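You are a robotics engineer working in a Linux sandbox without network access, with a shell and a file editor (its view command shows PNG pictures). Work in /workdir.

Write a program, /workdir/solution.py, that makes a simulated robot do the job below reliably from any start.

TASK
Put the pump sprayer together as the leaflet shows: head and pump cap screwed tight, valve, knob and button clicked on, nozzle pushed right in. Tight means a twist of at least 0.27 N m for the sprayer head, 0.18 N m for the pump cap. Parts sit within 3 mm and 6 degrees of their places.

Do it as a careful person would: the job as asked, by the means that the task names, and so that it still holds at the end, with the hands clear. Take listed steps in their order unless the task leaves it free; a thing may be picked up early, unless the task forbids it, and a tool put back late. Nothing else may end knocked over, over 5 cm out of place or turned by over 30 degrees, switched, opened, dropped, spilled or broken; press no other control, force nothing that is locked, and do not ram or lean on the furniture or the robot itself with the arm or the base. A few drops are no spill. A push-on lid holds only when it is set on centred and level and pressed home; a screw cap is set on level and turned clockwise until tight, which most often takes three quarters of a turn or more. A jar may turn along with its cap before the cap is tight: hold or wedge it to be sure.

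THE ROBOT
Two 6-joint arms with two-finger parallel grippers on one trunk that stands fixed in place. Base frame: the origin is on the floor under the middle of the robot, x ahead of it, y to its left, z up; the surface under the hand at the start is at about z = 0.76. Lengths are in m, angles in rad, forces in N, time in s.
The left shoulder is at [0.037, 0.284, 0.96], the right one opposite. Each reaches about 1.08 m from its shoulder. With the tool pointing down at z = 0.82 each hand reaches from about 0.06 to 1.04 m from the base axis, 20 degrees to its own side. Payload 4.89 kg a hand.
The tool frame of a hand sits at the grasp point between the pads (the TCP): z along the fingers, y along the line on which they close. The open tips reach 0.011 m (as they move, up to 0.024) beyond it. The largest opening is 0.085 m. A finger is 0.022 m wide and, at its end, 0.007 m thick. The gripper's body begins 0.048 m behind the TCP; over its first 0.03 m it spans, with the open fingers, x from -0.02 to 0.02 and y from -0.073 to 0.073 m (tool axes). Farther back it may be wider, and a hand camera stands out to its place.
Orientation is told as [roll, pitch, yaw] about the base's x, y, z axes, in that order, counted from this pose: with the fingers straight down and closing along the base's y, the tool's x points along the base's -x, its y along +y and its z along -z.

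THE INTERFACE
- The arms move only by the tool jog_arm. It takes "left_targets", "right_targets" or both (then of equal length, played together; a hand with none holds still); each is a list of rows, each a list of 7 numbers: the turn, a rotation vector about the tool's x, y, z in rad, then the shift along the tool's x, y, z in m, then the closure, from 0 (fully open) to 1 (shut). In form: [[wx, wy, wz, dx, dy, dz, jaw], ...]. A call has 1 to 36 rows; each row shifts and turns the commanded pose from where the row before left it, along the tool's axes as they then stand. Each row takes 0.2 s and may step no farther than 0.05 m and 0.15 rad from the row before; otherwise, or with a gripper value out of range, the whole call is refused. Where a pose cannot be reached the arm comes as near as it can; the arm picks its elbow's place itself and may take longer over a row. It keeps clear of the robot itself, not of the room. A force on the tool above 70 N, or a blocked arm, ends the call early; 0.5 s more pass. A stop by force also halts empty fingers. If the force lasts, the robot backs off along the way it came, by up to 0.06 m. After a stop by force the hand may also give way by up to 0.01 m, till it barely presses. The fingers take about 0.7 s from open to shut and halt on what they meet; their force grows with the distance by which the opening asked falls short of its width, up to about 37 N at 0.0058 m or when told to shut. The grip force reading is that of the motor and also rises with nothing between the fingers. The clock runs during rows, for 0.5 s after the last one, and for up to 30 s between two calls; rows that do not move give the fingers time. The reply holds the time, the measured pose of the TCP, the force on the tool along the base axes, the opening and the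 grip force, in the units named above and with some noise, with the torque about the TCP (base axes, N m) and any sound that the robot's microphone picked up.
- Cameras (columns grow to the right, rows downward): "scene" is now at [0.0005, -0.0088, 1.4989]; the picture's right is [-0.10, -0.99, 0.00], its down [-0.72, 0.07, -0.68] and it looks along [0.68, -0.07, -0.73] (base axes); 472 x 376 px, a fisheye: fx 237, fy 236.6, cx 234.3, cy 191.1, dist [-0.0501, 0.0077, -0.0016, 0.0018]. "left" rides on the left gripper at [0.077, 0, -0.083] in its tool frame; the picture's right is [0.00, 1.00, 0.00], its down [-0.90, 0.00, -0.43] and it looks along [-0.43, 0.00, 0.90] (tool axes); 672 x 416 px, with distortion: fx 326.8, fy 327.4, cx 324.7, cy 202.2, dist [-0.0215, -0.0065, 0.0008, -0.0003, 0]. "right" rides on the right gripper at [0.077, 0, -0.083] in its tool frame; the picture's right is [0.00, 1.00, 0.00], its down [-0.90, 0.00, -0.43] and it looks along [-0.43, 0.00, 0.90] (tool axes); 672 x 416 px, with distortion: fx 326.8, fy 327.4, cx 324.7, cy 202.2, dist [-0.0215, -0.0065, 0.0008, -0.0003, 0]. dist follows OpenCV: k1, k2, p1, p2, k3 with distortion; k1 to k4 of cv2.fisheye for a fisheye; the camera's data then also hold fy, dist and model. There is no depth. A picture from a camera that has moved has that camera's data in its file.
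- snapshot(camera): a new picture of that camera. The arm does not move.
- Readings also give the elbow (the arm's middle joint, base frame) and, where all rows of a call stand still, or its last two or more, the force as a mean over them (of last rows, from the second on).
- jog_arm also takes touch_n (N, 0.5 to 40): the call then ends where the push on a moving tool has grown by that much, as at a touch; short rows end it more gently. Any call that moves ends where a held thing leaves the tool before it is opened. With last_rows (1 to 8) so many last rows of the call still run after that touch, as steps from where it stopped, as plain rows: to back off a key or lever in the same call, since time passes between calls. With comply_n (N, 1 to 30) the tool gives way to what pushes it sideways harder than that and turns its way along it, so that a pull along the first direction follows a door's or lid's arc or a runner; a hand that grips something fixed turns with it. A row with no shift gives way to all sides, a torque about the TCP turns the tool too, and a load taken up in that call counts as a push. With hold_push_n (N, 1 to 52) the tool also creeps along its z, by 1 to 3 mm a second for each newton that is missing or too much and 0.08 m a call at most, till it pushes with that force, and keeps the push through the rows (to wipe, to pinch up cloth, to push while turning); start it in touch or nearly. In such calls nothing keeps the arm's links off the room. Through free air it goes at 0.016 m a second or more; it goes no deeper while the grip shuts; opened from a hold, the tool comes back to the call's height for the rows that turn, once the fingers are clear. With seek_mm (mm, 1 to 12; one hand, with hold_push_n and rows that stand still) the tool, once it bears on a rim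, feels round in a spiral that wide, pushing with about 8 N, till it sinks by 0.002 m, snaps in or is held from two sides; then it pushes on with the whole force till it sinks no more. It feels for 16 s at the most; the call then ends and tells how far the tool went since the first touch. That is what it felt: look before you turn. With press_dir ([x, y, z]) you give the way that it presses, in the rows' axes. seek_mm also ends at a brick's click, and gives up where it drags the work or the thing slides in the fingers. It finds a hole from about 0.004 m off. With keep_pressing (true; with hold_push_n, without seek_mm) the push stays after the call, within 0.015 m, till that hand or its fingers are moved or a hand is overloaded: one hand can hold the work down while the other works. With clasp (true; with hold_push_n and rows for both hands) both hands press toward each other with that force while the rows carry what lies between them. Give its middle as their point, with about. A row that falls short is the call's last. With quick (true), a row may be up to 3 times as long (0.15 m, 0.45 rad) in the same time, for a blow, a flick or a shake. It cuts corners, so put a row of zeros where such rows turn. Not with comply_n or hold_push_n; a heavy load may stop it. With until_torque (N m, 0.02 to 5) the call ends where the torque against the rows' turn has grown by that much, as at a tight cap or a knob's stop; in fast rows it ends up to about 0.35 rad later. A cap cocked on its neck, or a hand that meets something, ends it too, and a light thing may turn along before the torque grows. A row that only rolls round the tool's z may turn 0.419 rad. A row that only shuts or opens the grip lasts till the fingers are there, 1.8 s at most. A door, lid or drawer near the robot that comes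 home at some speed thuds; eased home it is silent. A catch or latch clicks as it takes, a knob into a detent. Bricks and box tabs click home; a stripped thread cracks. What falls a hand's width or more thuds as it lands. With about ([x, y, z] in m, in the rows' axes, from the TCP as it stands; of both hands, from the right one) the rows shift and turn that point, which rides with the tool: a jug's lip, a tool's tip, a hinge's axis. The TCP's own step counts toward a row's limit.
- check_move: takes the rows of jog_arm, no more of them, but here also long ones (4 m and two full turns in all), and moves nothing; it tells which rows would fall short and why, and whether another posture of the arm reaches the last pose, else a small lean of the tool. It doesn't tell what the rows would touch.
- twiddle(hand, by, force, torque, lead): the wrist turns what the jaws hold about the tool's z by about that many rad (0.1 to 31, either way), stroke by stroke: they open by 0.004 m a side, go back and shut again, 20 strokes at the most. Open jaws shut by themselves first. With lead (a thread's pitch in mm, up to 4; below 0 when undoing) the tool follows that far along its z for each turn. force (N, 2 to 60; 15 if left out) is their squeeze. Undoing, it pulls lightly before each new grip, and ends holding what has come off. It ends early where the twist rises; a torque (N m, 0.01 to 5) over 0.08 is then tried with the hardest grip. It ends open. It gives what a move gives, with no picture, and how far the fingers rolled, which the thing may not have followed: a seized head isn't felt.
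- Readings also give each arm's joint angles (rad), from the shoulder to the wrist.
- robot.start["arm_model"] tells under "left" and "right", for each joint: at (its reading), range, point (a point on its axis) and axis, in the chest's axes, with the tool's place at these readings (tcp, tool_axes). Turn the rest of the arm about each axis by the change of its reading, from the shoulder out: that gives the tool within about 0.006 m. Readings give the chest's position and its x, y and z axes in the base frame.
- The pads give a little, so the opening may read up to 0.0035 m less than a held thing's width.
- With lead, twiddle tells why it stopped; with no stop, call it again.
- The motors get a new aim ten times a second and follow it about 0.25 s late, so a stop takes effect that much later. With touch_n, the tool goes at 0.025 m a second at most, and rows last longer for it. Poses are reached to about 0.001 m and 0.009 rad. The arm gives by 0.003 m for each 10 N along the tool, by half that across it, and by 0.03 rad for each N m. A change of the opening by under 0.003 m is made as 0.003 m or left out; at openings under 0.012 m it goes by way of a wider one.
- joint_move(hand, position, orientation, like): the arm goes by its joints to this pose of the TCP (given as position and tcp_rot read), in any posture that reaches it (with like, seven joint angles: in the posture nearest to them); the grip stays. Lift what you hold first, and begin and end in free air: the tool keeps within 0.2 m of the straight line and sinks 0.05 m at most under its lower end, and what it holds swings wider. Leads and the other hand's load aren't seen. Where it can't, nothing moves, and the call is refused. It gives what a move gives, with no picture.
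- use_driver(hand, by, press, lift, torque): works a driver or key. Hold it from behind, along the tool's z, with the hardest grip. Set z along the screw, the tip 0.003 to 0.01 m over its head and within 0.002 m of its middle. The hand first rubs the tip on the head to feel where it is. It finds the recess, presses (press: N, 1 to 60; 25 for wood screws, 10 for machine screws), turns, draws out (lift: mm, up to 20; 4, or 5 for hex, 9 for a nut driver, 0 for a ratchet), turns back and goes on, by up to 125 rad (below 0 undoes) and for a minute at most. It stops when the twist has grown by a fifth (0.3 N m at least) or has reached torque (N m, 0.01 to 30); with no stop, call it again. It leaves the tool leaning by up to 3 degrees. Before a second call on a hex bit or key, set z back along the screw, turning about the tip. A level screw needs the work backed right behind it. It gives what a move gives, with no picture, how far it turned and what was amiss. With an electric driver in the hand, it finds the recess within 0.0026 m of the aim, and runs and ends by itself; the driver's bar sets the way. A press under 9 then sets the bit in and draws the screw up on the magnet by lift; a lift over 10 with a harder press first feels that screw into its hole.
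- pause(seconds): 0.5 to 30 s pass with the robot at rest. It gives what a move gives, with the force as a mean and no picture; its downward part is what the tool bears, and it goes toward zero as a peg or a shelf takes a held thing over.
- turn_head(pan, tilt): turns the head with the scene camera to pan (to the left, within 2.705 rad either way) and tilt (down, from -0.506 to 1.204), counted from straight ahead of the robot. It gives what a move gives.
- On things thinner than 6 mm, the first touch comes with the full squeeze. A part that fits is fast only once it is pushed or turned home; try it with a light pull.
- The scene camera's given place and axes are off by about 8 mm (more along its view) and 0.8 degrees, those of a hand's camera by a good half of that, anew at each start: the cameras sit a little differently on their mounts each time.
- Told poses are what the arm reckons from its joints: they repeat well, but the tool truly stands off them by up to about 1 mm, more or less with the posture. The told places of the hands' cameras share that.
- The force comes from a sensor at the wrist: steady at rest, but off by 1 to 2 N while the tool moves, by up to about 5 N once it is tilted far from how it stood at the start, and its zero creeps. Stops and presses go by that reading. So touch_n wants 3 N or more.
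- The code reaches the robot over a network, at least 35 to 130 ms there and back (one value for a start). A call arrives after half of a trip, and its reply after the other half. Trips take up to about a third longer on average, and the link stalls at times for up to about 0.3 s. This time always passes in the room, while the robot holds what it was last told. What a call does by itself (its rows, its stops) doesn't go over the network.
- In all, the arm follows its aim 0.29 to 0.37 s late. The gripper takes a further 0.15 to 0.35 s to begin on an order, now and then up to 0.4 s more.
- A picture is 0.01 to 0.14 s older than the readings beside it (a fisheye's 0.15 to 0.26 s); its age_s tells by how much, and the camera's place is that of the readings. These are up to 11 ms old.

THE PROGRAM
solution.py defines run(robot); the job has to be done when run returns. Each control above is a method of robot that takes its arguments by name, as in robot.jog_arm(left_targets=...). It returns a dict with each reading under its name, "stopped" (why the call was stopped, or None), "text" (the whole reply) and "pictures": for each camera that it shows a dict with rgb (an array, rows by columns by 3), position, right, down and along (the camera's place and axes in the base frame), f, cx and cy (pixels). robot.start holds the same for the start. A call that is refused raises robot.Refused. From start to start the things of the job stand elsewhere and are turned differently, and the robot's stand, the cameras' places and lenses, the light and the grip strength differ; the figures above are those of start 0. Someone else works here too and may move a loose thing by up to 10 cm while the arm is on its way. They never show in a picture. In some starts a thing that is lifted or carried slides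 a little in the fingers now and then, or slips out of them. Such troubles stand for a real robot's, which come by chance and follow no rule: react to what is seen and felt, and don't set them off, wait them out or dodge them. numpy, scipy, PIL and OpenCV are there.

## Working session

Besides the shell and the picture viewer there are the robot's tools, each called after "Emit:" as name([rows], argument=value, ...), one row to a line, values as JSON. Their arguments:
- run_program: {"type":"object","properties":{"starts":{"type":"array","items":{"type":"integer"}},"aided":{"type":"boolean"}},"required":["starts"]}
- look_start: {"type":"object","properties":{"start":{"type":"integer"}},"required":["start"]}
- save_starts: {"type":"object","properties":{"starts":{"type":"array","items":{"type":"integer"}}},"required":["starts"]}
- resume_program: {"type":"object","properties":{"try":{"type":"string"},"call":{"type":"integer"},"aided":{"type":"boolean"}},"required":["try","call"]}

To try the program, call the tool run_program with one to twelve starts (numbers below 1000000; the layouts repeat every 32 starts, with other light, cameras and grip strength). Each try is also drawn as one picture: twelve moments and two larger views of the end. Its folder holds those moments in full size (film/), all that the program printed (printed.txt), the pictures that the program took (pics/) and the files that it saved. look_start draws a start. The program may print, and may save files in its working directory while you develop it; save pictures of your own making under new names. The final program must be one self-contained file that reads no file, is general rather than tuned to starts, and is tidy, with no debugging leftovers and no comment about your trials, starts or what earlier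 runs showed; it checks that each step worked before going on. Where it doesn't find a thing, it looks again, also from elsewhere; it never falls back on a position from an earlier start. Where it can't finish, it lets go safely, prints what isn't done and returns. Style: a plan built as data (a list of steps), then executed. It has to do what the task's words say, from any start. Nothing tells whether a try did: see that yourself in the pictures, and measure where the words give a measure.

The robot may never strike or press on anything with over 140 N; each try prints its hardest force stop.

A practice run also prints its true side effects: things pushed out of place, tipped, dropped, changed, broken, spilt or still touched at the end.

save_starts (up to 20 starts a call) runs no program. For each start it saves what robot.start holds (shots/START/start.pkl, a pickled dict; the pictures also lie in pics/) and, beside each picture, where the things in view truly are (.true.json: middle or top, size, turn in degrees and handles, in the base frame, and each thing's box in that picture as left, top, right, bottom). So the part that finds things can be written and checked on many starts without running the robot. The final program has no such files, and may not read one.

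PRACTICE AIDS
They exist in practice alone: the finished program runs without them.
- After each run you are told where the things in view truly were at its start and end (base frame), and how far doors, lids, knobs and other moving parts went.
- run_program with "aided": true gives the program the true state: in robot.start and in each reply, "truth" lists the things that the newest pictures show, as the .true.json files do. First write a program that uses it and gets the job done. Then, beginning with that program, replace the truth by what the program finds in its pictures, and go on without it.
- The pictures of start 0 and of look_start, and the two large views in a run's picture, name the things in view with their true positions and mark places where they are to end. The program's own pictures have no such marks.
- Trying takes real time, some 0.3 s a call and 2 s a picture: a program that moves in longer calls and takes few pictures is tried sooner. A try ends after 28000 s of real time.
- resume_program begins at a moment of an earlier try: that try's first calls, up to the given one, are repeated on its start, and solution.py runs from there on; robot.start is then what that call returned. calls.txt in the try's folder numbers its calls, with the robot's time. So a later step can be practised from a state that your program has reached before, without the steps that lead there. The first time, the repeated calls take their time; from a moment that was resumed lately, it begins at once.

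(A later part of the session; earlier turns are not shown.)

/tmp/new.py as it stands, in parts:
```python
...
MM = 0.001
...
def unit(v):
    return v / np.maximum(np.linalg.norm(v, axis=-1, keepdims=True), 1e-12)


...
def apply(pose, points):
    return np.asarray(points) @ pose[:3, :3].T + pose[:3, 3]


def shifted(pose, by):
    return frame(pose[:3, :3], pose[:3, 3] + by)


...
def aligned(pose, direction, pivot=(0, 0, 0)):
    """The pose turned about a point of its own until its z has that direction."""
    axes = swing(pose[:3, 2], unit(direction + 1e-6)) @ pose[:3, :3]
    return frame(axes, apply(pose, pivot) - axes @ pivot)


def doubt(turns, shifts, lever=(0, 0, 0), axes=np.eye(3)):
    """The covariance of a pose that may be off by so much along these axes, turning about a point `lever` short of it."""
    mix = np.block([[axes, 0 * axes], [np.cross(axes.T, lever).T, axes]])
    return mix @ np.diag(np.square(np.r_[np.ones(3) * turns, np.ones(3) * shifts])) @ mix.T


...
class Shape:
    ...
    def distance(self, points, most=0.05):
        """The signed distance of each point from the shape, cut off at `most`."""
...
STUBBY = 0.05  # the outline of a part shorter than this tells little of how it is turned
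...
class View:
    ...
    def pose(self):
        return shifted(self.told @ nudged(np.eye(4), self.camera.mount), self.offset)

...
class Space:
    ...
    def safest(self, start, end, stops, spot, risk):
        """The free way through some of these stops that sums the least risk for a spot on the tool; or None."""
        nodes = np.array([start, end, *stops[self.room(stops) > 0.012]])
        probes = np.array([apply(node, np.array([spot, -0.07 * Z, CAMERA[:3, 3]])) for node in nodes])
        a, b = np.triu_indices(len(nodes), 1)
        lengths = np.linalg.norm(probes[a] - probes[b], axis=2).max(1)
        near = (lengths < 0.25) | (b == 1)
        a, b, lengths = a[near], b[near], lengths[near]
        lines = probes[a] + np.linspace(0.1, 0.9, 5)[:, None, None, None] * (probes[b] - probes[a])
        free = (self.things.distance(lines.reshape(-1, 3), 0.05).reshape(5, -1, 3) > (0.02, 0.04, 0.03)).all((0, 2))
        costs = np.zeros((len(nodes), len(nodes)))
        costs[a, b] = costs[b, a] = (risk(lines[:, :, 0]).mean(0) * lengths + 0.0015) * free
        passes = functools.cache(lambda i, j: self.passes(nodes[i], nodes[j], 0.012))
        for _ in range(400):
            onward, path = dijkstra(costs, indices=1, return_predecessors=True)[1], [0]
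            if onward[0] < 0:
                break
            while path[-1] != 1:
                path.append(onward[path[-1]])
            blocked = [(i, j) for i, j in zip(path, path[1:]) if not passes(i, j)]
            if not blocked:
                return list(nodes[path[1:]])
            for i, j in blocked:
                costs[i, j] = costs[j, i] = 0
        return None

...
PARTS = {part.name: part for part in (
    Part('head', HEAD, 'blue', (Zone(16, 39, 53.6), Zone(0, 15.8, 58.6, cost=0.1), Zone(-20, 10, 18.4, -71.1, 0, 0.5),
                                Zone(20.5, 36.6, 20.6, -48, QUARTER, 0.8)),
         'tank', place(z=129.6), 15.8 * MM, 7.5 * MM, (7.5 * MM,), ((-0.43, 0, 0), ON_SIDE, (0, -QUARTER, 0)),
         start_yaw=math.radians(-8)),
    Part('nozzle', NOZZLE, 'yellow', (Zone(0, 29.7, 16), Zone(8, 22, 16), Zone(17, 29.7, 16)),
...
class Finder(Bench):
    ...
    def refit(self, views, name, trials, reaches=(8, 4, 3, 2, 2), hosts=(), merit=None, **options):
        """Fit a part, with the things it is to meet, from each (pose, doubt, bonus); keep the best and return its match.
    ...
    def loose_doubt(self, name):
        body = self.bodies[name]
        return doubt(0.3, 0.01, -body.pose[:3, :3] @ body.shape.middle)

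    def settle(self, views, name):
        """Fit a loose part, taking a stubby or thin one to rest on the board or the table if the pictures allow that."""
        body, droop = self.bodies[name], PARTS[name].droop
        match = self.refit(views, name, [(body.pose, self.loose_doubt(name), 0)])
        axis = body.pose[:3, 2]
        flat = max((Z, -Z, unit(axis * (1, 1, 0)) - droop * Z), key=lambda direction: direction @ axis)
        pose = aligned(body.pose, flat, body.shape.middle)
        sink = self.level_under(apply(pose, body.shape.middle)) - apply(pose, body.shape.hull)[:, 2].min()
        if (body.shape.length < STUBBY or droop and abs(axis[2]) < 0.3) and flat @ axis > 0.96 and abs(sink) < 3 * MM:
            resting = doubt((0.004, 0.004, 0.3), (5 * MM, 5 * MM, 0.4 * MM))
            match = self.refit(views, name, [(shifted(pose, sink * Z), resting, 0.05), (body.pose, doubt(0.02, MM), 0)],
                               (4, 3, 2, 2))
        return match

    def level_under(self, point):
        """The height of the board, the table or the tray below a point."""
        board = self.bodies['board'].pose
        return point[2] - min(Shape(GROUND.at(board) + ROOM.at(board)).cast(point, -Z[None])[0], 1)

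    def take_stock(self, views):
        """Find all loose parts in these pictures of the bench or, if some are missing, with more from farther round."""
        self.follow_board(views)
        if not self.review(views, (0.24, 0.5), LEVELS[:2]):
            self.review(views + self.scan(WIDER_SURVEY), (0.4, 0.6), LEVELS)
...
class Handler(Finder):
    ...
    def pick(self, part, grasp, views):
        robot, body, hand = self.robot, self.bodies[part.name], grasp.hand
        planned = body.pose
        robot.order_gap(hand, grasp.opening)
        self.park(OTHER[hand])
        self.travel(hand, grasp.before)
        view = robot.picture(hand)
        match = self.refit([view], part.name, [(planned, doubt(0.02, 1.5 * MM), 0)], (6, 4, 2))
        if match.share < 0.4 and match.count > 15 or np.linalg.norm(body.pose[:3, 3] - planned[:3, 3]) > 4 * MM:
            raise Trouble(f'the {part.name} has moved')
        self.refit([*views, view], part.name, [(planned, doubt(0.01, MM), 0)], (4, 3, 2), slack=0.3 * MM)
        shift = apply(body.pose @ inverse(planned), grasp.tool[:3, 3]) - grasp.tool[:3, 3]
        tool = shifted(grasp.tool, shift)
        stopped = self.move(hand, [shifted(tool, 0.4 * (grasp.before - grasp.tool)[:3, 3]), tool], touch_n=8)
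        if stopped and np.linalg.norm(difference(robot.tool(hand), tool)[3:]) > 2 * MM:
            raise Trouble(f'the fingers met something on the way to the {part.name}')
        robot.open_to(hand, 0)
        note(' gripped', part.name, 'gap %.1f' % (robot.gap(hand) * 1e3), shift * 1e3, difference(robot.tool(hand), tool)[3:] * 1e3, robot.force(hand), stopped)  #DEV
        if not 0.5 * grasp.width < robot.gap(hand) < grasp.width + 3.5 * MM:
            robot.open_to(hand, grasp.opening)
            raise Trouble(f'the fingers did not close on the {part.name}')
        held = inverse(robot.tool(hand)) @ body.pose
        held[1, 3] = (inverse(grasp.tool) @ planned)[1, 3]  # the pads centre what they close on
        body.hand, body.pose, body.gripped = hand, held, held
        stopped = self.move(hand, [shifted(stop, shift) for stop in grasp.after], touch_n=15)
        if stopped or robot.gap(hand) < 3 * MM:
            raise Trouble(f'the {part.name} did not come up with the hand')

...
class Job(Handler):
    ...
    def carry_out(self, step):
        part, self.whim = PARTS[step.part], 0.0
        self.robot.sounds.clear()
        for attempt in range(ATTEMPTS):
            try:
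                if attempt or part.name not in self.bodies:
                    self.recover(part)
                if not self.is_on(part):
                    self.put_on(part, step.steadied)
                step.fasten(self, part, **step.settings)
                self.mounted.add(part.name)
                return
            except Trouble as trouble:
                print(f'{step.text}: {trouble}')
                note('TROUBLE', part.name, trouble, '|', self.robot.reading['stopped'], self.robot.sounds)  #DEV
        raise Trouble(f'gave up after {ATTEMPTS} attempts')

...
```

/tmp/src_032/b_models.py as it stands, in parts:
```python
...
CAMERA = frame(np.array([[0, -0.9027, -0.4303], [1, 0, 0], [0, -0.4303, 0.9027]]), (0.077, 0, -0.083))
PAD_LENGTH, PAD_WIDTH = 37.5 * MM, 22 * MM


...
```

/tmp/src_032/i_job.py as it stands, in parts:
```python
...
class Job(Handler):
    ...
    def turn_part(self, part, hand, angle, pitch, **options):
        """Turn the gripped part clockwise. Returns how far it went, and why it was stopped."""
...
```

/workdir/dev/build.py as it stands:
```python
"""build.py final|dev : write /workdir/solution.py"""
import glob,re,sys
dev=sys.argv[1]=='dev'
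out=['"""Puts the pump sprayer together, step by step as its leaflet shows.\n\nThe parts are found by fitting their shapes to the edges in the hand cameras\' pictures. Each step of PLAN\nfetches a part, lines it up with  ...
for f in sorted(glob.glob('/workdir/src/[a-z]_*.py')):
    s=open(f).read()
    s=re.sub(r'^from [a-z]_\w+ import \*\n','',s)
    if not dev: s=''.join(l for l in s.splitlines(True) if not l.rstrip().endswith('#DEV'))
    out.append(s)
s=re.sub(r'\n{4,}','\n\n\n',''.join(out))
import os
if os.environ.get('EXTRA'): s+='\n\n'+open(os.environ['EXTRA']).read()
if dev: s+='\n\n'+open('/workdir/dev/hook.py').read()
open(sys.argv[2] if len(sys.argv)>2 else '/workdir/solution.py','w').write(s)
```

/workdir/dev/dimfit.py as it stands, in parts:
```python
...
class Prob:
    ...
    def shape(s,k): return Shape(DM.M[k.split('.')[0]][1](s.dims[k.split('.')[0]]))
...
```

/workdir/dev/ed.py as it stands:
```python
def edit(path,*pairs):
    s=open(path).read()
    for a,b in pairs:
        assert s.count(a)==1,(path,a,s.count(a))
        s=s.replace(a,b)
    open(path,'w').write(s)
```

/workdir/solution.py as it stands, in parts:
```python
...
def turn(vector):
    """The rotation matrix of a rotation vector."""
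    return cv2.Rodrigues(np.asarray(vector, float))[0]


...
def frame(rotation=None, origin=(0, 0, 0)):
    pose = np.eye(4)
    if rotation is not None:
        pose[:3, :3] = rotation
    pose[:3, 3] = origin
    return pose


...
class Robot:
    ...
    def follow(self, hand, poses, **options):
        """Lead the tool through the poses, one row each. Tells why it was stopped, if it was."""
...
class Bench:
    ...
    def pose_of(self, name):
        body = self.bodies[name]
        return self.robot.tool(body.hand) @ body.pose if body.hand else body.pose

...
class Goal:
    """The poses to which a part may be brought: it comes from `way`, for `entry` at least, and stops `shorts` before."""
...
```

```bash
cd /workdir; cp -r src /tmp/src_033; python - <<'E'
import sys; sys.path.insert(0,'dev')
from ed import edit
s=open('src/g_find.py').read()
a=s.index("    def settle("); b=s.index("    def level_under(")
s=s[:a]+'''    def settle(self, views, name):
        """Fit a loose part, taking a stubby or thin one to rest on the board or the table if the pictures allow that."""
        body, droop = self.bodies[name], PARTS[name].droop
        match = self.refit(views, name, [(body.pose, self.loose_doubt(name), 0)])
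        axis, ground = body.pose[:3, 2], self.level_under(apply(body.pose, body.shape.middle))

        def sunk(pose):
            return ground - apply(pose, body.shape.hull)[:, 2].min()

        if droop and abs(axis[2]) < 0.35:
            rested = aligned(body.pose, unit(axis * (1, 1, 0)) - droop * Z)
            is_near = abs(sunk(rested)) < 6 * MM
        else:
            flat = max((Z, -Z, unit(axis * (1, 1, 0))), key=lambda direction: direction @ axis)
            rested = aligned(body.pose, flat, body.shape.middle)
            is_near = body.shape.length < STUBBY and flat @ axis > 0.96 and abs(sunk(rested)) < 3 * MM
        if is_near:
            resting = doubt((0.004, 0.004, 0.3), (5 * MM, 5 * MM, 0.4 * MM))
            trials = [(shifted(rested, sunk(rested) * Z), resting, 0.05), (body.pose, doubt(0.02, MM), 0)]
            match = self.refit(views, name, trials, (4, 3, 2, 2), merit=lambda pose, _: -float(sunk(pose) > 3 * MM))
        return match

'''+s[b:]
open('src/g_find.py','w').write(s)
edit('src/h_hand.py',("""        tool = shifted(grasp.tool, shift)
""","""        if part.droop and abs(planned[2, 2]) < 0.1:
            shift[2] = -1.3 * MM  # the tips must get well below the axis of a thin part that lies flat
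        tool = shifted(grasp.tool, shift)
"""))
edit('src/d_arm.py',("""        free = (self.things.distance(lines.reshape(-1, 3), 0.05).reshape(5, -1, 3) > (0.02, 0.04, 0.03)).all((0, 2))
""","""        gaps = np.concatenate([self.things.distance(some, 0.05) for some in np.array_split(lines.reshape(-1, 3), 40)])
        free = (gaps.reshape(5, -1, 3) > (0.02, 0.04, 0.03)).all((0, 2))
"""))
edit('src/i_job.py',("""    except Trouble as trouble:
        print(f'Stopped: {trouble}')""","""    except Exception as trouble:  # whatever it is, the hands are still to be freed
        print(f'Stopped: {trouble!r}')"""),
("""    except Trouble as trouble:
        print(f'The hands are not clear: {trouble}')""","""    except Exception as trouble:
        print(f'The hands are not clear: {trouble!r}')"""))
E
python dev/build.py final; python dev/build.py dev /tmp/new.py
awk 'length>128 {print FNR": "$0}' solution.py; grep -n -i -e "note(" -e "DEV" -e "truth" -e "open(" -e "TODO" solution.py; grep -n "def distance" -A16 solution.py
python - <<'E'
import ast,re,collections
s=open('/workdir/solution.py').read(); t=ast.parse(s); words=collections.Counter(re.findall(r'\w+',s))
names=[n.name for n in ast.walk(t) if isinstance(n,(ast.FunctionDef,ast.ClassDef))]+[a.asname or a.name for n in ast.walk(t) if isinstance(n,(ast.Import,ast.ImportFrom)) for a in n.names]+[n.id for n in ast.walk(t) if isinstance(n,ast.Name) and isinstance(n.ctx,ast.Store)]
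print('unused',sorted({n for n in names if words[n]<2}))
import builtins
stored=set(names)|{a.arg for n in ast.walk(t) if isinstance(n,ast.arguments) for a in n.args+n.kwonlyargs+[x for x in (n.vararg,n.kwarg) if x]}|{n.name for n in ast.walk(t) if isinstance(n,ast.ExceptHandler)}|set(dir(builtins))
print('undefined',{n.id for n in ast.walk(t) if isinstance(n,ast.Name)}-stored)
E
sed -i '/^def pick/,$d' /tmp/r4.py; echo "j.bodies['rod'].pose=m.aligned(j.bodies['rod'].pose,j.bodies['rod'].pose[:3,2]-.2*m.Z); j.settle(close,'rod'); print(j.bodies['rod'].pose[:3,2:].T*1e3)
for n in ('cap','knob','button'): print(n,j.settle(survey,n).share,j.bodies[n].pose[:3,2:].T*1e3)" >> /tmp/r4.py
(timeout 60 python /tmp/r4.py > /tmp/f1.txt 2>&1 &  cd dev; echo "import resource; print('peak MB',resource.getrusage(0).ru_maxrss/1e3)" >> t_carry.py; timeout 70 python t_carry.py valve,head,barrel,rod,cap,knob,button,nozzle 52 > /tmp/f2.txt 2>&1; wait); cat /tmp/f1.txt /tmp/f2.txt
```

```text
1859:                 yield Goal((np.array(poses)[:, None] @ rolls).reshape(-1, 4, 4), Z, 0.02, (MM, 4 * MM, 7 * MM)[:1 + 2 * upside_down])
2050:         length = max(length, self.bodies['board'].pose[2, 3] + 0.04 - apply(self.pose_of(part.name), part.shape.hull)[:, 2].min())
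2188:         stopped = robot.follow(hand, [robot.aims[hand] @ frame(turn(Z * a), Z * a * sink * (not options)) for a in steps], **options)
2207:                     turned, stopped = self.turn_part(part, hand, min(run_down, left, 2.9), pitch, hold_push_n=5, until_torque=0.17)
211:    def distance(self, points, most=0.05):
212-        """The signed distance of each point from the shape, cut off at `most`."""
213-        gap = np.full(len(points), most)
214-        near = np.nonzero(np.all((self.centre + self.extent + most > points.min(0))
215-                                 & (self.centre - self.extent - most < points.max(0)), 1) & ~self.marked)[0]
216-        inside = np.ones((len(points), len(near)), bool)
217-        for k in range(3):
218-            inside &= np.abs(points[:, k, None] - self.centre[near, k]) < self.extent[near, k] + most
219-        point, index = np.nonzero(inside)
220-        index = near[index]
221-        p, size = self.local(index, points[point] - self.centre[index]), self.size[index]
222-        over = np.abs(p) - size
223-        cone = ~self.is_box[index]
224-        slope = (size[cone, 1] - size[cone, 0]) / (2 * size[cone, 2])
225-        radius = size[cone, :2].mean(1) + slope * np.clip(p[cone, 2], -size[cone, 2], size[cone, 2])
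226-        over[cone, 0] = (np.hypot(p[cone, 0], p[cone, 1]) - radius) / np.hypot(1, slope)
227-        over[cone, 1] = -1
unused ['PAD_LENGTH', 'PAD_WIDTH', 'run']
undefined set()
[[0.64, 0.07, 0.78], [0.65, 0.07, 0.77], [0.65, 0.07, 0.78], [0.65, 0.07, 0.79], [0.65, 0.07, 0.8], [0.65, 0.07, 0.77]]
 search rod 0.56/540 [-0.4  0.9 -0.1  0.7  0.   0.8]
6.180496454238892
  refit rod 2 0.64+0.00/330
  refit rod 2 0.62+0.05/328 0.65+0.00/330
[675.9  11.3 778.  645.9  71.6 774.7 615.9 132.  771.3]
  refit rod 2 0.39+0.00/330
  refit rod 2 0.62+0.05/329 0.39-1.00/330
[[-443.9  894.7  -50.2]
 [ 675.9   11.2  778. ]]
  refit cap 10 0.87+0.00/809
  refit cap 10 0.86+0.05/818 0.87+0.00/809
cap 0.8607593405081141 [[   0.4    1.4 1000. ]
 [ 621.3 -261.6  768.4]]
  refit knob 10 0.90+0.00/1169
  refit knob 10 0.90+0.05/1176 0.90+0.00/1169
knob 0.8956531359124269 [[  -0.8    1.9 1000. ]
 [ 543.2 -319.1  768.2]]
  refit button 10 0.88+0.00/489
  refit button 10 0.88+0.05/488 0.88+0.00/489
button 0.8751603462197818 [[   0.1   -0.1 1000. ]
 [ 636.2  129.   767.9]]
52 | val 0.13/0.32>0.09/0.40 n3 2s L val 0.25/0.47>0.11/0.51 n3 0s | hea 0.16/0.26>0.12/0.27 n2 1s | bar 0.46/0.54>0.29/0.49 n2 0s | rod 0.31/0.52>0.21/0.42 n4 2s | cap 0.55/0.35>0.17/0.66 n5 0s | kno 0.32/0.43>0.14/0.46 n3 1s | but 0.53/0.63>0.27/0.55 n5 1s | noz 0.14/0.30>0.08/0.32 n2 0s
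peak MB 262.9
```

```bash
cd /workdir; python - <<'E'
import sys; sys.path.insert(0,'dev')
from ed import edit
edit('src/b_models.py',("PAD_LENGTH, PAD_WIDTH = 37.5 * MM, 22 * MM\n",""))
edit('src/h_hand.py',
("""                yield Goal((np.array(poses)[:, None] @ rolls).reshape(-1, 4, 4), Z, 0.02, (MM, 4 * MM, 7 * MM)[:1 + 2 * upside_down])
""","""                shorts = (MM, 4 * MM, 7 * MM) if upside_down else (MM,)
                yield Goal((np.array(poses)[:, None] @ rolls).reshape(-1, 4, 4), Z, 0.02, shorts)
"""),
("""        length = max(length, self.bodies['board'].pose[2, 3] + 0.04 - apply(self.pose_of(part.name), part.shape.hull)[:, 2].min())
""","""        lowest = apply(self.pose_of(part.name), part.shape.hull)[:, 2].min()
        length = max(length, self.bodies['board'].pose[2, 3] + 0.04 - lowest)
"""))
edit('src/i_job.py',
("""        stopped = robot.follow(hand, [robot.aims[hand] @ frame(turn(Z * a), Z * a * sink * (not options)) for a in steps], **options)
""","""        poses = [robot.aims[hand] @ frame(turn(Z * a), Z * a * sink * (not options)) for a in steps]
        stopped = robot.follow(hand, poses, **options)
"""),
("""                    turned, stopped = self.turn_part(part, hand, min(run_down, left, 2.9), pitch, hold_push_n=5, until_torque=0.17)
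""","""                    stroke = min(run_down, left, 2.9)
                    turned, stopped = self.turn_part(part, hand, stroke, pitch, hold_push_n=5, until_torque=0.17)
"""))
E
python dev/build.py final; python -c "import solution; print(len(solution.PLAN))"; grep -c PAD_ solution.py; grep -n "def draw_back" -A14 solution.py; cp solution.py /tmp/final_034.py
```

```text
8
0
2043:    def draw_back(self, part):
2044-        """Take a held part off its seat, or up from the bench."""
2045-        hand, way, length = self.bodies[part.name].hand, Z, 0.0
2046-        if part.host in self.bodies and part.host in self.mounted | {'tank'}:
2047-            height, aside, _ = self.offset_of(part)
2048-            if aside < 0.02 and -0.02 < height:
2049-                way, length = self.seat_of(part)[:3, 2], part.entry + 0.03 - height
2050-        lowest = apply(self.pose_of(part.name), part.shape.hull)[:, 2].min()
2051-        length = max(length, self.bodies['board'].pose[2, 3] + 0.04 - lowest)
2052-        if length > 0:
2053-            self.move(hand, [shifted(self.robot.aims[hand], way * length)], touch_n=15)
2054-
2055-
2056-# ---------------------------------------------------------------- the steps
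2057-
```

Emit:
run_program(starts=[130,133,136,139,142,145,148,151,154,157])

```text
start 130: the program ran to its end; ended at 1187 s after 495 calls; force stops 0; side effects: none; picture: runs/034_start130/film.png
truly, at the start (base frame, m): pump barrel middle [0.625, -0.095, 0.78], turned -32.0 degrees; piston rod middle [0.745, 0.21, 0.835], turned -90.0 degrees; spray nozzle middle [0.633, 0.182, 0.786], turned -180.0 degrees; relief valve middle [0.624, 0.01, 0.776], turned -36.0 degrees; sprayer head middle [0.723, -0.394, 0.794], turned -179.0 degrees; pump cap middle [0.585, -0.309, 0.78], turned 92.0 degrees; pump knob middle [0.605, -0.441, 0.783], turned -144.0 degrees; thumb button middle [0.682, 0.121, 0.775], turned 87.0 degrees; sprayer tank middle [0.73, -0.1, 0.84], turned -90.0 degrees; sprayer leaflet middle [0.948, -0.47, 0.893], turned -88.0 degrees; sprayer board middle [0.685, -0.1, 0.816], turned -90.0 degrees
truly, at the end (base frame, m): piston rod middle [0.732, -0.101, 0.93], turned -121.0 degrees; spray nozzle middle [0.731, -0.038, 0.925], turned 180.0 degrees; relief valve middle [0.691, -0.101, 0.889], turned -151.0 degrees; sprayer head middle [0.731, -0.113, 0.902], turned -90.0 degrees; pump cap middle [0.731, -0.101, 0.952], turned 136.0 degrees; pump knob middle [0.731, -0.101, 1.001], turned 174.0 degrees; thumb button middle [0.731, -0.156, 0.943], turned 0.0 degrees
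truly, parts that move: trigger turns from 0 (shut) to 22 (open) degrees: -0 at the start, -0 to -0 on the way, -0 at the end
click the knob on: the right arm did not arrive: stopped in row 18 (right hand): the held thing left the tool; the commanded pose is now the measured one
click the knob on: the right arm did not arrive: stopped in row 13 (right hand): the held thing left the tool; the commanded pose is now the measured one
The sprayer is put together.

start 133: the program ran to its end; ended at 1150 s after 466 calls; force stops 0; side effects: none; picture: runs/034_start133/film.png
truly, at the start (base frame, m): pump barrel middle [0.689, 0.466, 0.78], turned 71.0 degrees; piston rod middle [0.795, 0.41, 0.835], turned -90.0 degrees; spray nozzle middle [0.684, 0.382, 0.786], turned 180.0 degrees; relief valve middle [0.666, 0.212, 0.776], turned -113.0 degrees; sprayer head middle [0.792, -0.212, 0.794], turned 73.0 degrees; pump cap middle [0.745, -0.068, 0.78], turned 97.0 degrees; pump knob middle [0.612, -0.118, 0.783], turned -62.0 degrees; thumb button middle [0.655, 0.28, 0.775], turned 77.0 degrees; sprayer tank middle [0.78, 0.1, 0.84], turned -90.0 degrees; sprayer board middle [0.735, 0.1, 0.816], turned -90.0 degrees
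truly, at the end (base frame, m): piston rod middle [0.78, 0.099, 0.93], turned -122.0 degrees; spray nozzle middle [0.78, 0.162, 0.925], turned -180.0 degrees; relief valve middle [0.74, 0.099, 0.889], turned -163.0 degrees; sprayer head middle [0.78, 0.087, 0.902], turned -90.0 degrees; pump cap middle [0.78, 0.099, 0.952], turned 129.0 degrees; pump knob middle [0.78, 0.099, 1.001], turned -25.0 degrees; thumb button middle [0.78, 0.044, 0.943], turned 4.0 degrees
truly, parts that move: trigger turns from 0 (shut) to 22 (open) degrees: -0 at the start, -0 to -0 on the way, -0 at the end
screw the head tight: the head is not where it was
screw the pump cap tight: the cap has moved
The sprayer is put together.

start 136: the program ran to its end; ended at 1049 s after 426 calls; force stops 0; side effects: none; picture: runs/034_start136/film.png
truly, at the start (base frame, m): pump barrel middle [0.517, 0.006, 0.78], turned 2.0 degrees; piston rod middle [0.695, 0.21, 0.835], turned -90.0 degrees; spray nozzle middle [0.583, 0.182, 0.786], turned -180.0 degrees; relief valve middle [0.606, -0.002, 0.776], turned 22.0 degrees; sprayer head middle [0.741, -0.369, 0.793], turned 0.0 degrees; pump cap middle [0.556, -0.239, 0.78], turned -54.0 degrees; pump knob middle [0.622, -0.41, 0.783], turned 144.0 degrees; thumb button middle [0.541, 0.134, 0.775], turned -45.0 degrees; sprayer tank middle [0.68, -0.1, 0.84], turned -90.0 degrees; sprayer board middle [0.635, -0.1, 0.816], turned -90.0 degrees
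truly, at the end (base frame, m): piston rod middle [0.681, -0.099, 0.93], turned -123.0 degrees; spray nozzle middle [0.679, -0.037, 0.925], turned -178.0 degrees; relief valve middle [0.641, -0.1, 0.889], turned -166.0 degrees; sprayer head middle [0.681, -0.112, 0.902], turned -89.0 degrees; pump cap middle [0.681, -0.1, 0.952], turned -36.0 degrees; pump knob middle [0.681, -0.099, 1.001], turned 163.0 degrees; thumb button middle [0.682, -0.155, 0.943], turned -91.0 degrees
truly, parts that move: trigger turns from 0 (shut) to 22 (open) degrees: -0 at the start, -0 to -0 on the way, -0 at the end
screw the pump cap tight: the cap has moved
The sprayer is put together.

start 139: the program ran to its end; ended at 964 s after 407 calls; force stops 0; side effects: none; picture: runs/034_start139/film.png
truly, at the start (base frame, m): pump barrel middle [0.693, 0.165, 0.781], turned 105.0 degrees; piston rod middle [0.645, 0.26, 0.835], turned -90.0 degrees; spray nozzle middle [0.534, 0.232, 0.786], turned 180.0 degrees; relief valve middle [0.585, 0.116, 0.776], turned 61.0 degrees; sprayer head middle [0.676, -0.356, 0.794], turned 86.0 degrees; pump cap middle [0.513, -0.247, 0.78], turned 5.0 degrees; pump knob middle [0.588, -0.344, 0.783], turned -68.0 degrees; thumb button middle [0.582, 0.203, 0.775], turned -78.0 degrees; sprayer tank middle [0.63, -0.05, 0.84], turned -90.0 degrees; sprayer board middle [0.585, -0.05, 0.816], turned -90.0 degrees
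truly, at the end (base frame, m): piston rod middle [0.629, -0.051, 0.93], turned -120.0 degrees; spray nozzle middle [0.628, 0.012, 0.925], turned -179.0 degrees; relief valve middle [0.589, -0.051, 0.888], turned 145.0 degrees; sprayer head middle [0.629, -0.063, 0.902], turned -89.0 degrees; pump cap middle [0.629, -0.051, 0.952], turned 10.0 degrees; pump knob middle [0.629, -0.051, 1.001], turned -46.0 degrees; thumb button middle [0.63, -0.106, 0.943], turned -148.0 degrees
truly, parts that move: trigger turns from 0 (shut) to 22 (open) degrees: -0 at the start, -0 to -0 on the way, -0 at the end
The sprayer is put together.

start 142: the program ran to its end; ended at 1310 s after 537 calls; force stops 0; side effects: none; picture: runs/034_start142/film.png
truly, at the start (base frame, m): pump barrel middle [0.82, 0.177, 0.78], turned 124.0 degrees; piston rod middle [0.795, 0.36, 0.835], turned -90.0 degrees; spray nozzle middle [0.684, 0.332, 0.786], turned 180.0 degrees; relief valve middle [0.655, 0.153, 0.776], turned -109.0 degrees; sprayer head middle [0.767, -0.093, 0.79], turned -103.0 degrees; pump cap middle [0.677, -0.071, 0.78], turned 8.0 degrees; pump knob middle [0.726, -0.224, 0.783], turned -7.0 degrees; thumb button middle [0.602, 0.188, 0.769], turned 90.0 degrees; sprayer tank middle [0.78, 0.05, 0.84], turned -90.0 degrees; sprayer board middle [0.735, 0.05, 0.816], turned -90.0 degrees; sprayer leaflet middle [1.045, -0.306, 0.893], turned -87.0 degrees
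truly, at the end (base frame, m): piston rod middle [0.784, 0.05, 0.93], turned -154.0 degrees; spray nozzle middle [0.783, 0.113, 0.925], turned 180.0 degrees; relief valve middle [0.743, 0.051, 0.889], turned 147.0 degrees; sprayer head middle [0.783, 0.039, 0.902], turned -90.0 degrees; pump cap middle [0.783, 0.051, 0.952], turned 18.0 degrees; pump knob middle [0.784, 0.05, 1.001], turned 14.0 degrees
truly, parts that move: trigger turns from 0 (shut) to 22 (open) degrees: -0 at the start, -0 to -0 on the way, -0 at the end
put the barrel in: the left arm did not arrive: stopped in row 6 (left hand): the held thing left the tool; the commanded pose is now the measured one
click the knob on: the knob did not come up with the hand
click the button on: the button is not on its seat
The sprayer is put together.

start 145: the program ran to its end; ended at 965 s after 398 calls; force stops 0; side effects: none; picture: runs/034_start145/film.png
truly, at the start (base frame, m): pump barrel middle [0.699, 0.106, 0.78], turned 95.0 degrees; piston rod middle [0.845, 0.36, 0.835], turned -90.0 degrees; spray nozzle middle [0.734, 0.332, 0.786], turned 180.0 degrees; relief valve middle [0.825, 0.149, 0.776], turned -58.0 degrees; sprayer head middle [0.848, -0.104, 0.79], turned -60.0 degrees; pump cap middle [0.748, -0.049, 0.78], turned 85.0 degrees; pump knob middle [0.686, -0.242, 0.783], turned -17.0 degrees; thumb button middle [0.846, 0.307, 0.775], turned 56.0 degrees; sprayer tank middle [0.83, 0.05, 0.84], turned -90.0 degrees; sprayer board middle [0.785, 0.05, 0.816], turned -90.0 degrees
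truly, at the end (base frame, m): piston rod middle [0.83, 0.049, 0.93], turned -92.0 degrees; spray nozzle middle [0.831, 0.112, 0.925], turned 179.0 degrees; relief valve middle [0.79, 0.049, 0.889], turned -165.0 degrees; sprayer head middle [0.83, 0.037, 0.902], turned -91.0 degrees; pump cap middle [0.83, 0.049, 0.952], turned 96.0 degrees; pump knob middle [0.83, 0.049, 1.001], turned 26.0 degrees; thumb button middle [0.829, -0.006, 0.943], turned -172.0 degrees
truly, parts that move: trigger turns from 0 (shut) to 22 (open) degrees: -0 at the start, -0 to -0 on the way, -0 at the end; nozzle turns from 0 (shut) to 90 (open) degrees: 0 at the start, 0 to 0 on the way, 0 at the end
The sprayer is put together.

start 148: the program ran to its end; ended at 1023 s after 431 calls; force stops 0; side effects: none; picture: runs/034_start148/film.png
truly, at the start (base frame, m): pump barrel middle [0.583, -0.117, 0.78], turned -137.0 degrees; piston rod middle [0.695, 0.26, 0.835], turned -90.0 degrees; spray nozzle middle [0.584, 0.232, 0.786], turned 180.0 degrees; relief valve middle [0.552, 0.08, 0.776], turned -52.0 degrees; sprayer head middle [0.69, -0.272, 0.815], turned -90.0 degrees; pump cap middle [0.502, -0.147, 0.778], turned -64.0 degrees; pump knob middle [0.614, -0.348, 0.783], turned -84.0 degrees; thumb button middle [0.543, 0.124, 0.775], turned 162.0 degrees; sprayer tank middle [0.68, -0.05, 0.84], turned -90.0 degrees; sprayer board middle [0.635, -0.05, 0.816], turned -90.0 degrees; sprayer leaflet middle [0.919, -0.415, 0.893], turned -97.0 degrees
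truly, at the end (base frame, m): piston rod middle [0.679, -0.05, 0.93], turned -104.0 degrees; spray nozzle middle [0.677, 0.013, 0.925], turned -178.0 degrees; relief valve middle [0.639, -0.05, 0.889], turned -172.0 degrees; sprayer head middle [0.679, -0.062, 0.902], turned -88.0 degrees; pump cap middle [0.679, -0.05, 0.952], turned -109.0 degrees; pump knob middle [0.679, -0.05, 1.001], turned -49.0 degrees; thumb button middle [0.68, -0.105, 0.943], turned 126.0 degrees
truly, parts that move: trigger turns from 0 (shut) to 22 (open) degrees: -0 at the start, -0 to -0 on the way, -0 at the end
screw the pump cap tight: the right arm did not arrive: stopped in row 8 (right hand): the held thing left the tool; the commanded pose is now the measured one
The sprayer is put together.

start 151: the program ran to its end; ended at 997 s after 401 calls; force stops 0; side effects: none; picture: runs/034_start151/film.png
truly, at the start (base frame, m): pump barrel middle [0.652, 0.105, 0.78], turned 103.0 degrees; piston rod middle [0.795, 0.36, 0.835], turned -90.0 degrees; spray nozzle middle [0.684, 0.332, 0.786], turned 180.0 degrees; relief valve middle [0.655, 0.2, 0.776], turned -69.0 degrees; sprayer head middle [0.75, -0.143, 0.794], turned -86.0 degrees; pump cap middle [0.657, -0.103, 0.78], turned -176.0 degrees; pump knob middle [0.617, -0.232, 0.783], turned 93.0 degrees; thumb button middle [0.712, 0.221, 0.775], turned 83.0 degrees; sprayer tank middle [0.78, 0.05, 0.84], turned -90.0 degrees
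truly, at the end (base frame, m): piston rod middle [0.78, 0.049, 0.93], turned -107.0 degrees; spray nozzle middle [0.781, 0.113, 0.925], turned 180.0 degrees; relief valve middle [0.74, 0.051, 0.889], turned 160.0 degrees; sprayer head middle [0.78, 0.038, 0.902], turned -91.0 degrees; pump cap middle [0.78, 0.05, 0.952], turned -168.0 degrees; pump knob middle [0.78, 0.049, 1.001], turned 118.0 degrees; thumb button middle [0.779, -0.005, 0.943], turned -20.0 degrees
truly, parts that move: trigger turns from 0 (shut) to 22 (open) degrees: -0 at the start, -0 to -0 on the way, -0 at the end
The sprayer is put together.

start 154: the program ran to its end; ended at 1257 s after 489 calls; force stops 0; side effects: none; picture: runs/034_start154/film.png
truly, at the start (base frame, m): pump barrel middle [0.628, 0.118, 0.78], turned 8.0 degrees; piston rod middle [0.795, 0.36, 0.835], turned -90.0 degrees; spray nozzle middle [0.684, 0.332, 0.786], turned 180.0 degrees; relief valve middle [0.801, 0.149, 0.776], turned 49.0 degrees; sprayer head middle [0.813, -0.211, 0.795], turned 33.0 degrees; pump cap middle [0.604, -0.079, 0.778], turned 38.0 degrees; pump knob middle [0.612, -0.193, 0.783], turned 47.0 degrees; thumb button middle [0.649, 0.245, 0.775], turned 106.0 degrees; sprayer tank middle [0.78, 0.05, 0.84], turned -90.0 degrees; sprayer board middle [0.735, 0.05, 0.816], turned -90.0 degrees; sprayer leaflet middle [1.005, -0.325, 0.893], turned -92.0 degrees
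truly, at the end (base frame, m): piston rod middle [0.78, 0.05, 0.93], turned -120.0 degrees; spray nozzle middle [0.779, 0.112, 0.925], turned 179.0 degrees; relief valve middle [0.74, 0.05, 0.889], turned -175.0 degrees; sprayer head middle [0.78, 0.037, 0.902], turned -90.0 degrees; pump cap middle [0.78, 0.049, 0.952], turned 52.0 degrees; pump knob middle [0.78, 0.05, 1.001], turned 74.0 degrees; thumb button middle [0.78, -0.006, 0.943], turned 44.0 degrees
truly, parts that move: trigger turns from 0 (shut) to 22 (open) degrees: -0 at the start, -0 to -0 on the way, -0 at the end
screw the head tight: the head is not where it was
screw the pump cap tight: the cap is not where it was
The sprayer is put together.

start 157: the program ran to its end; ended at 991 s after 407 calls; force stops 0; side effects: none; picture: runs/034_start157/film.png
truly, at the start (base frame, m): pump barrel middle [0.591, 0.257, 0.78], turned 49.0 degrees; piston rod middle [0.695, 0.21, 0.835], turned -90.0 degrees; spray nozzle middle [0.584, 0.182, 0.786], turned 180.0 degrees; relief valve middle [0.611, 0.016, 0.776], turned -154.0 degrees; sprayer head middle [0.676, -0.413, 0.794], turned 169.0 degrees; pump cap middle [0.62, -0.26, 0.78], turned 33.0 degrees; pump knob middle [0.542, -0.317, 0.783], turned -176.0 degrees; thumb button middle [0.636, 0.13, 0.775], turned 59.0 degrees; sprayer tank middle [0.68, -0.1, 0.84], turned -90.0 degrees; sprayer board middle [0.635, -0.1, 0.816], turned -90.0 degrees
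truly, at the end (base frame, m): piston rod middle [0.681, -0.1, 0.93], turned -121.0 degrees; spray nozzle middle [0.68, -0.038, 0.925], turned -179.0 degrees; relief valve middle [0.641, -0.101, 0.889], turned 146.0 degrees; sprayer head middle [0.681, -0.113, 0.902], turned -90.0 degrees; pump cap middle [0.681, -0.101, 0.952], turned 30.0 degrees; pump knob middle [0.681, -0.1, 1.001], turned -160.0 degrees; thumb button middle [0.682, -0.156, 0.943], turned 128.0 degrees
truly, parts that move: trigger turns from 0 (shut) to 22 (open) degrees: -0 at the start, -0 to -0 on the way, -0 at the end
The sprayer is put together.
```

```bash
cd /workdir; cmp solution.py /tmp/final_034.py && echo same; ls runs/034_start142 runs/034_start142/film; ls runs/034_start142/pics | grep png | tail -22 | tr '\n' ' '; cat runs/034_start142/printed.txt; tail -5 runs/034_start142/calls.txt
```

```text
same
runs/034_start142:
calls.txt
film
film.png
pics
printed.txt
solution.py

runs/034_start142/film:
00_0s.png
01_46s.png
02_101s.png
03_146s.png
04_210s.png
05_303s.png
06_403s.png
07_564s.png
08_774s.png
09_1021s.png
10_1134s.png
11_1310s.png
511_right.png 514_right.png 516_right.png 520_right.png 522_right.png 524_right.png 526_left.png 528_left.png 542_right.png 544_right.png 551_right.png 553_right.png 556_left.png 558_left.png 560_left.png 564_left.png 567_left.png 569_left.png 572_right.png 574_right.png 586_left.png 588_left.png put the barrel in: the left arm did not arrive: stopped in row 6 (left hand): the held thing left the tool; the commanded pose is now the measured one
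click the knob on: the knob did not come up with the hand
click the button on: the button is not on its seat
The sprayer is put together.
533 1297.4 s snapshot
534 1301.7 s jog_arm
535 1301.8 s snapshot
536 1305.9 s jog_arm
537 1310.0 s jog_arm
```

View /workdir/runs/034_start142/film.png

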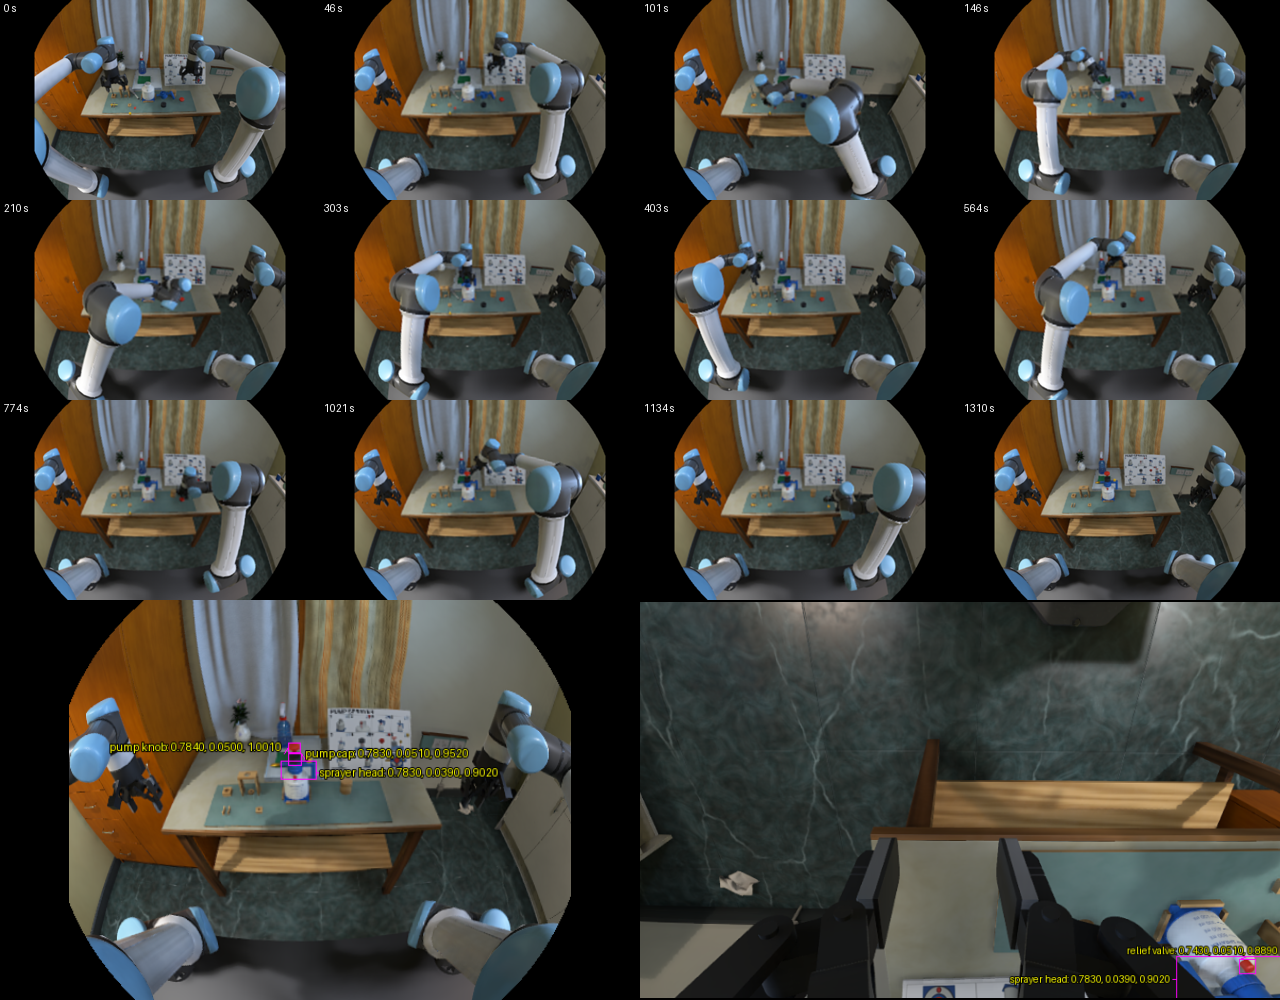

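```bash
cd /workdir; python - <<'E'
import cv2,numpy as np,glob
fs=sorted(glob.glob('runs/034_start142/pics/*.png'))[-18:]
ims=[]
for f in fs:
    i=cv2.resize(cv2.imread(f),None,fx=.6,fy=.6,interpolation=cv2.INTER_AREA); cv2.putText(i,f.split('/')[-1],(4,16),0,.55,(0,255,255),1); ims.append(i)
ims+=[ims[0]*0]*2
cv2.imwrite('/tmp/o.png',np.vstack([np.hstack(ims[k:k+4]) for k in range(0,20,4)]))
E
```

```text
(no output)
```

View /tmp/o.png

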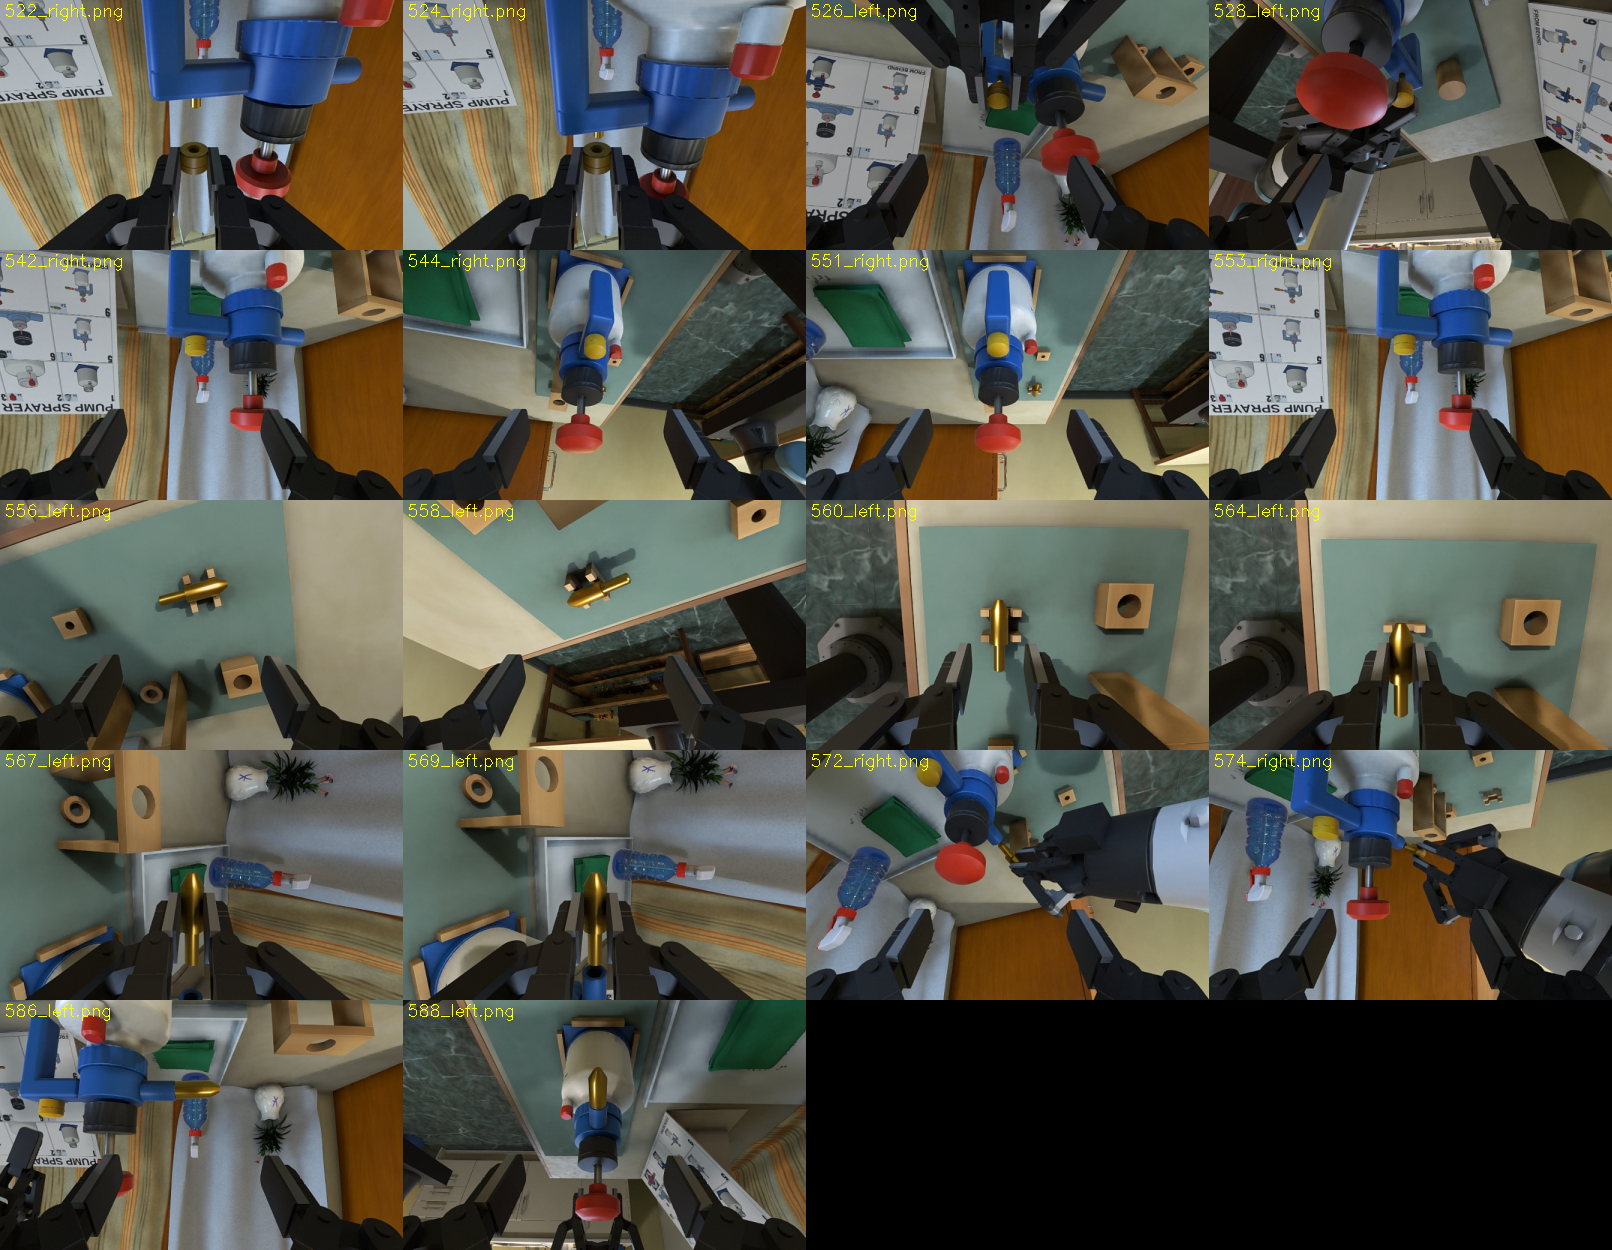

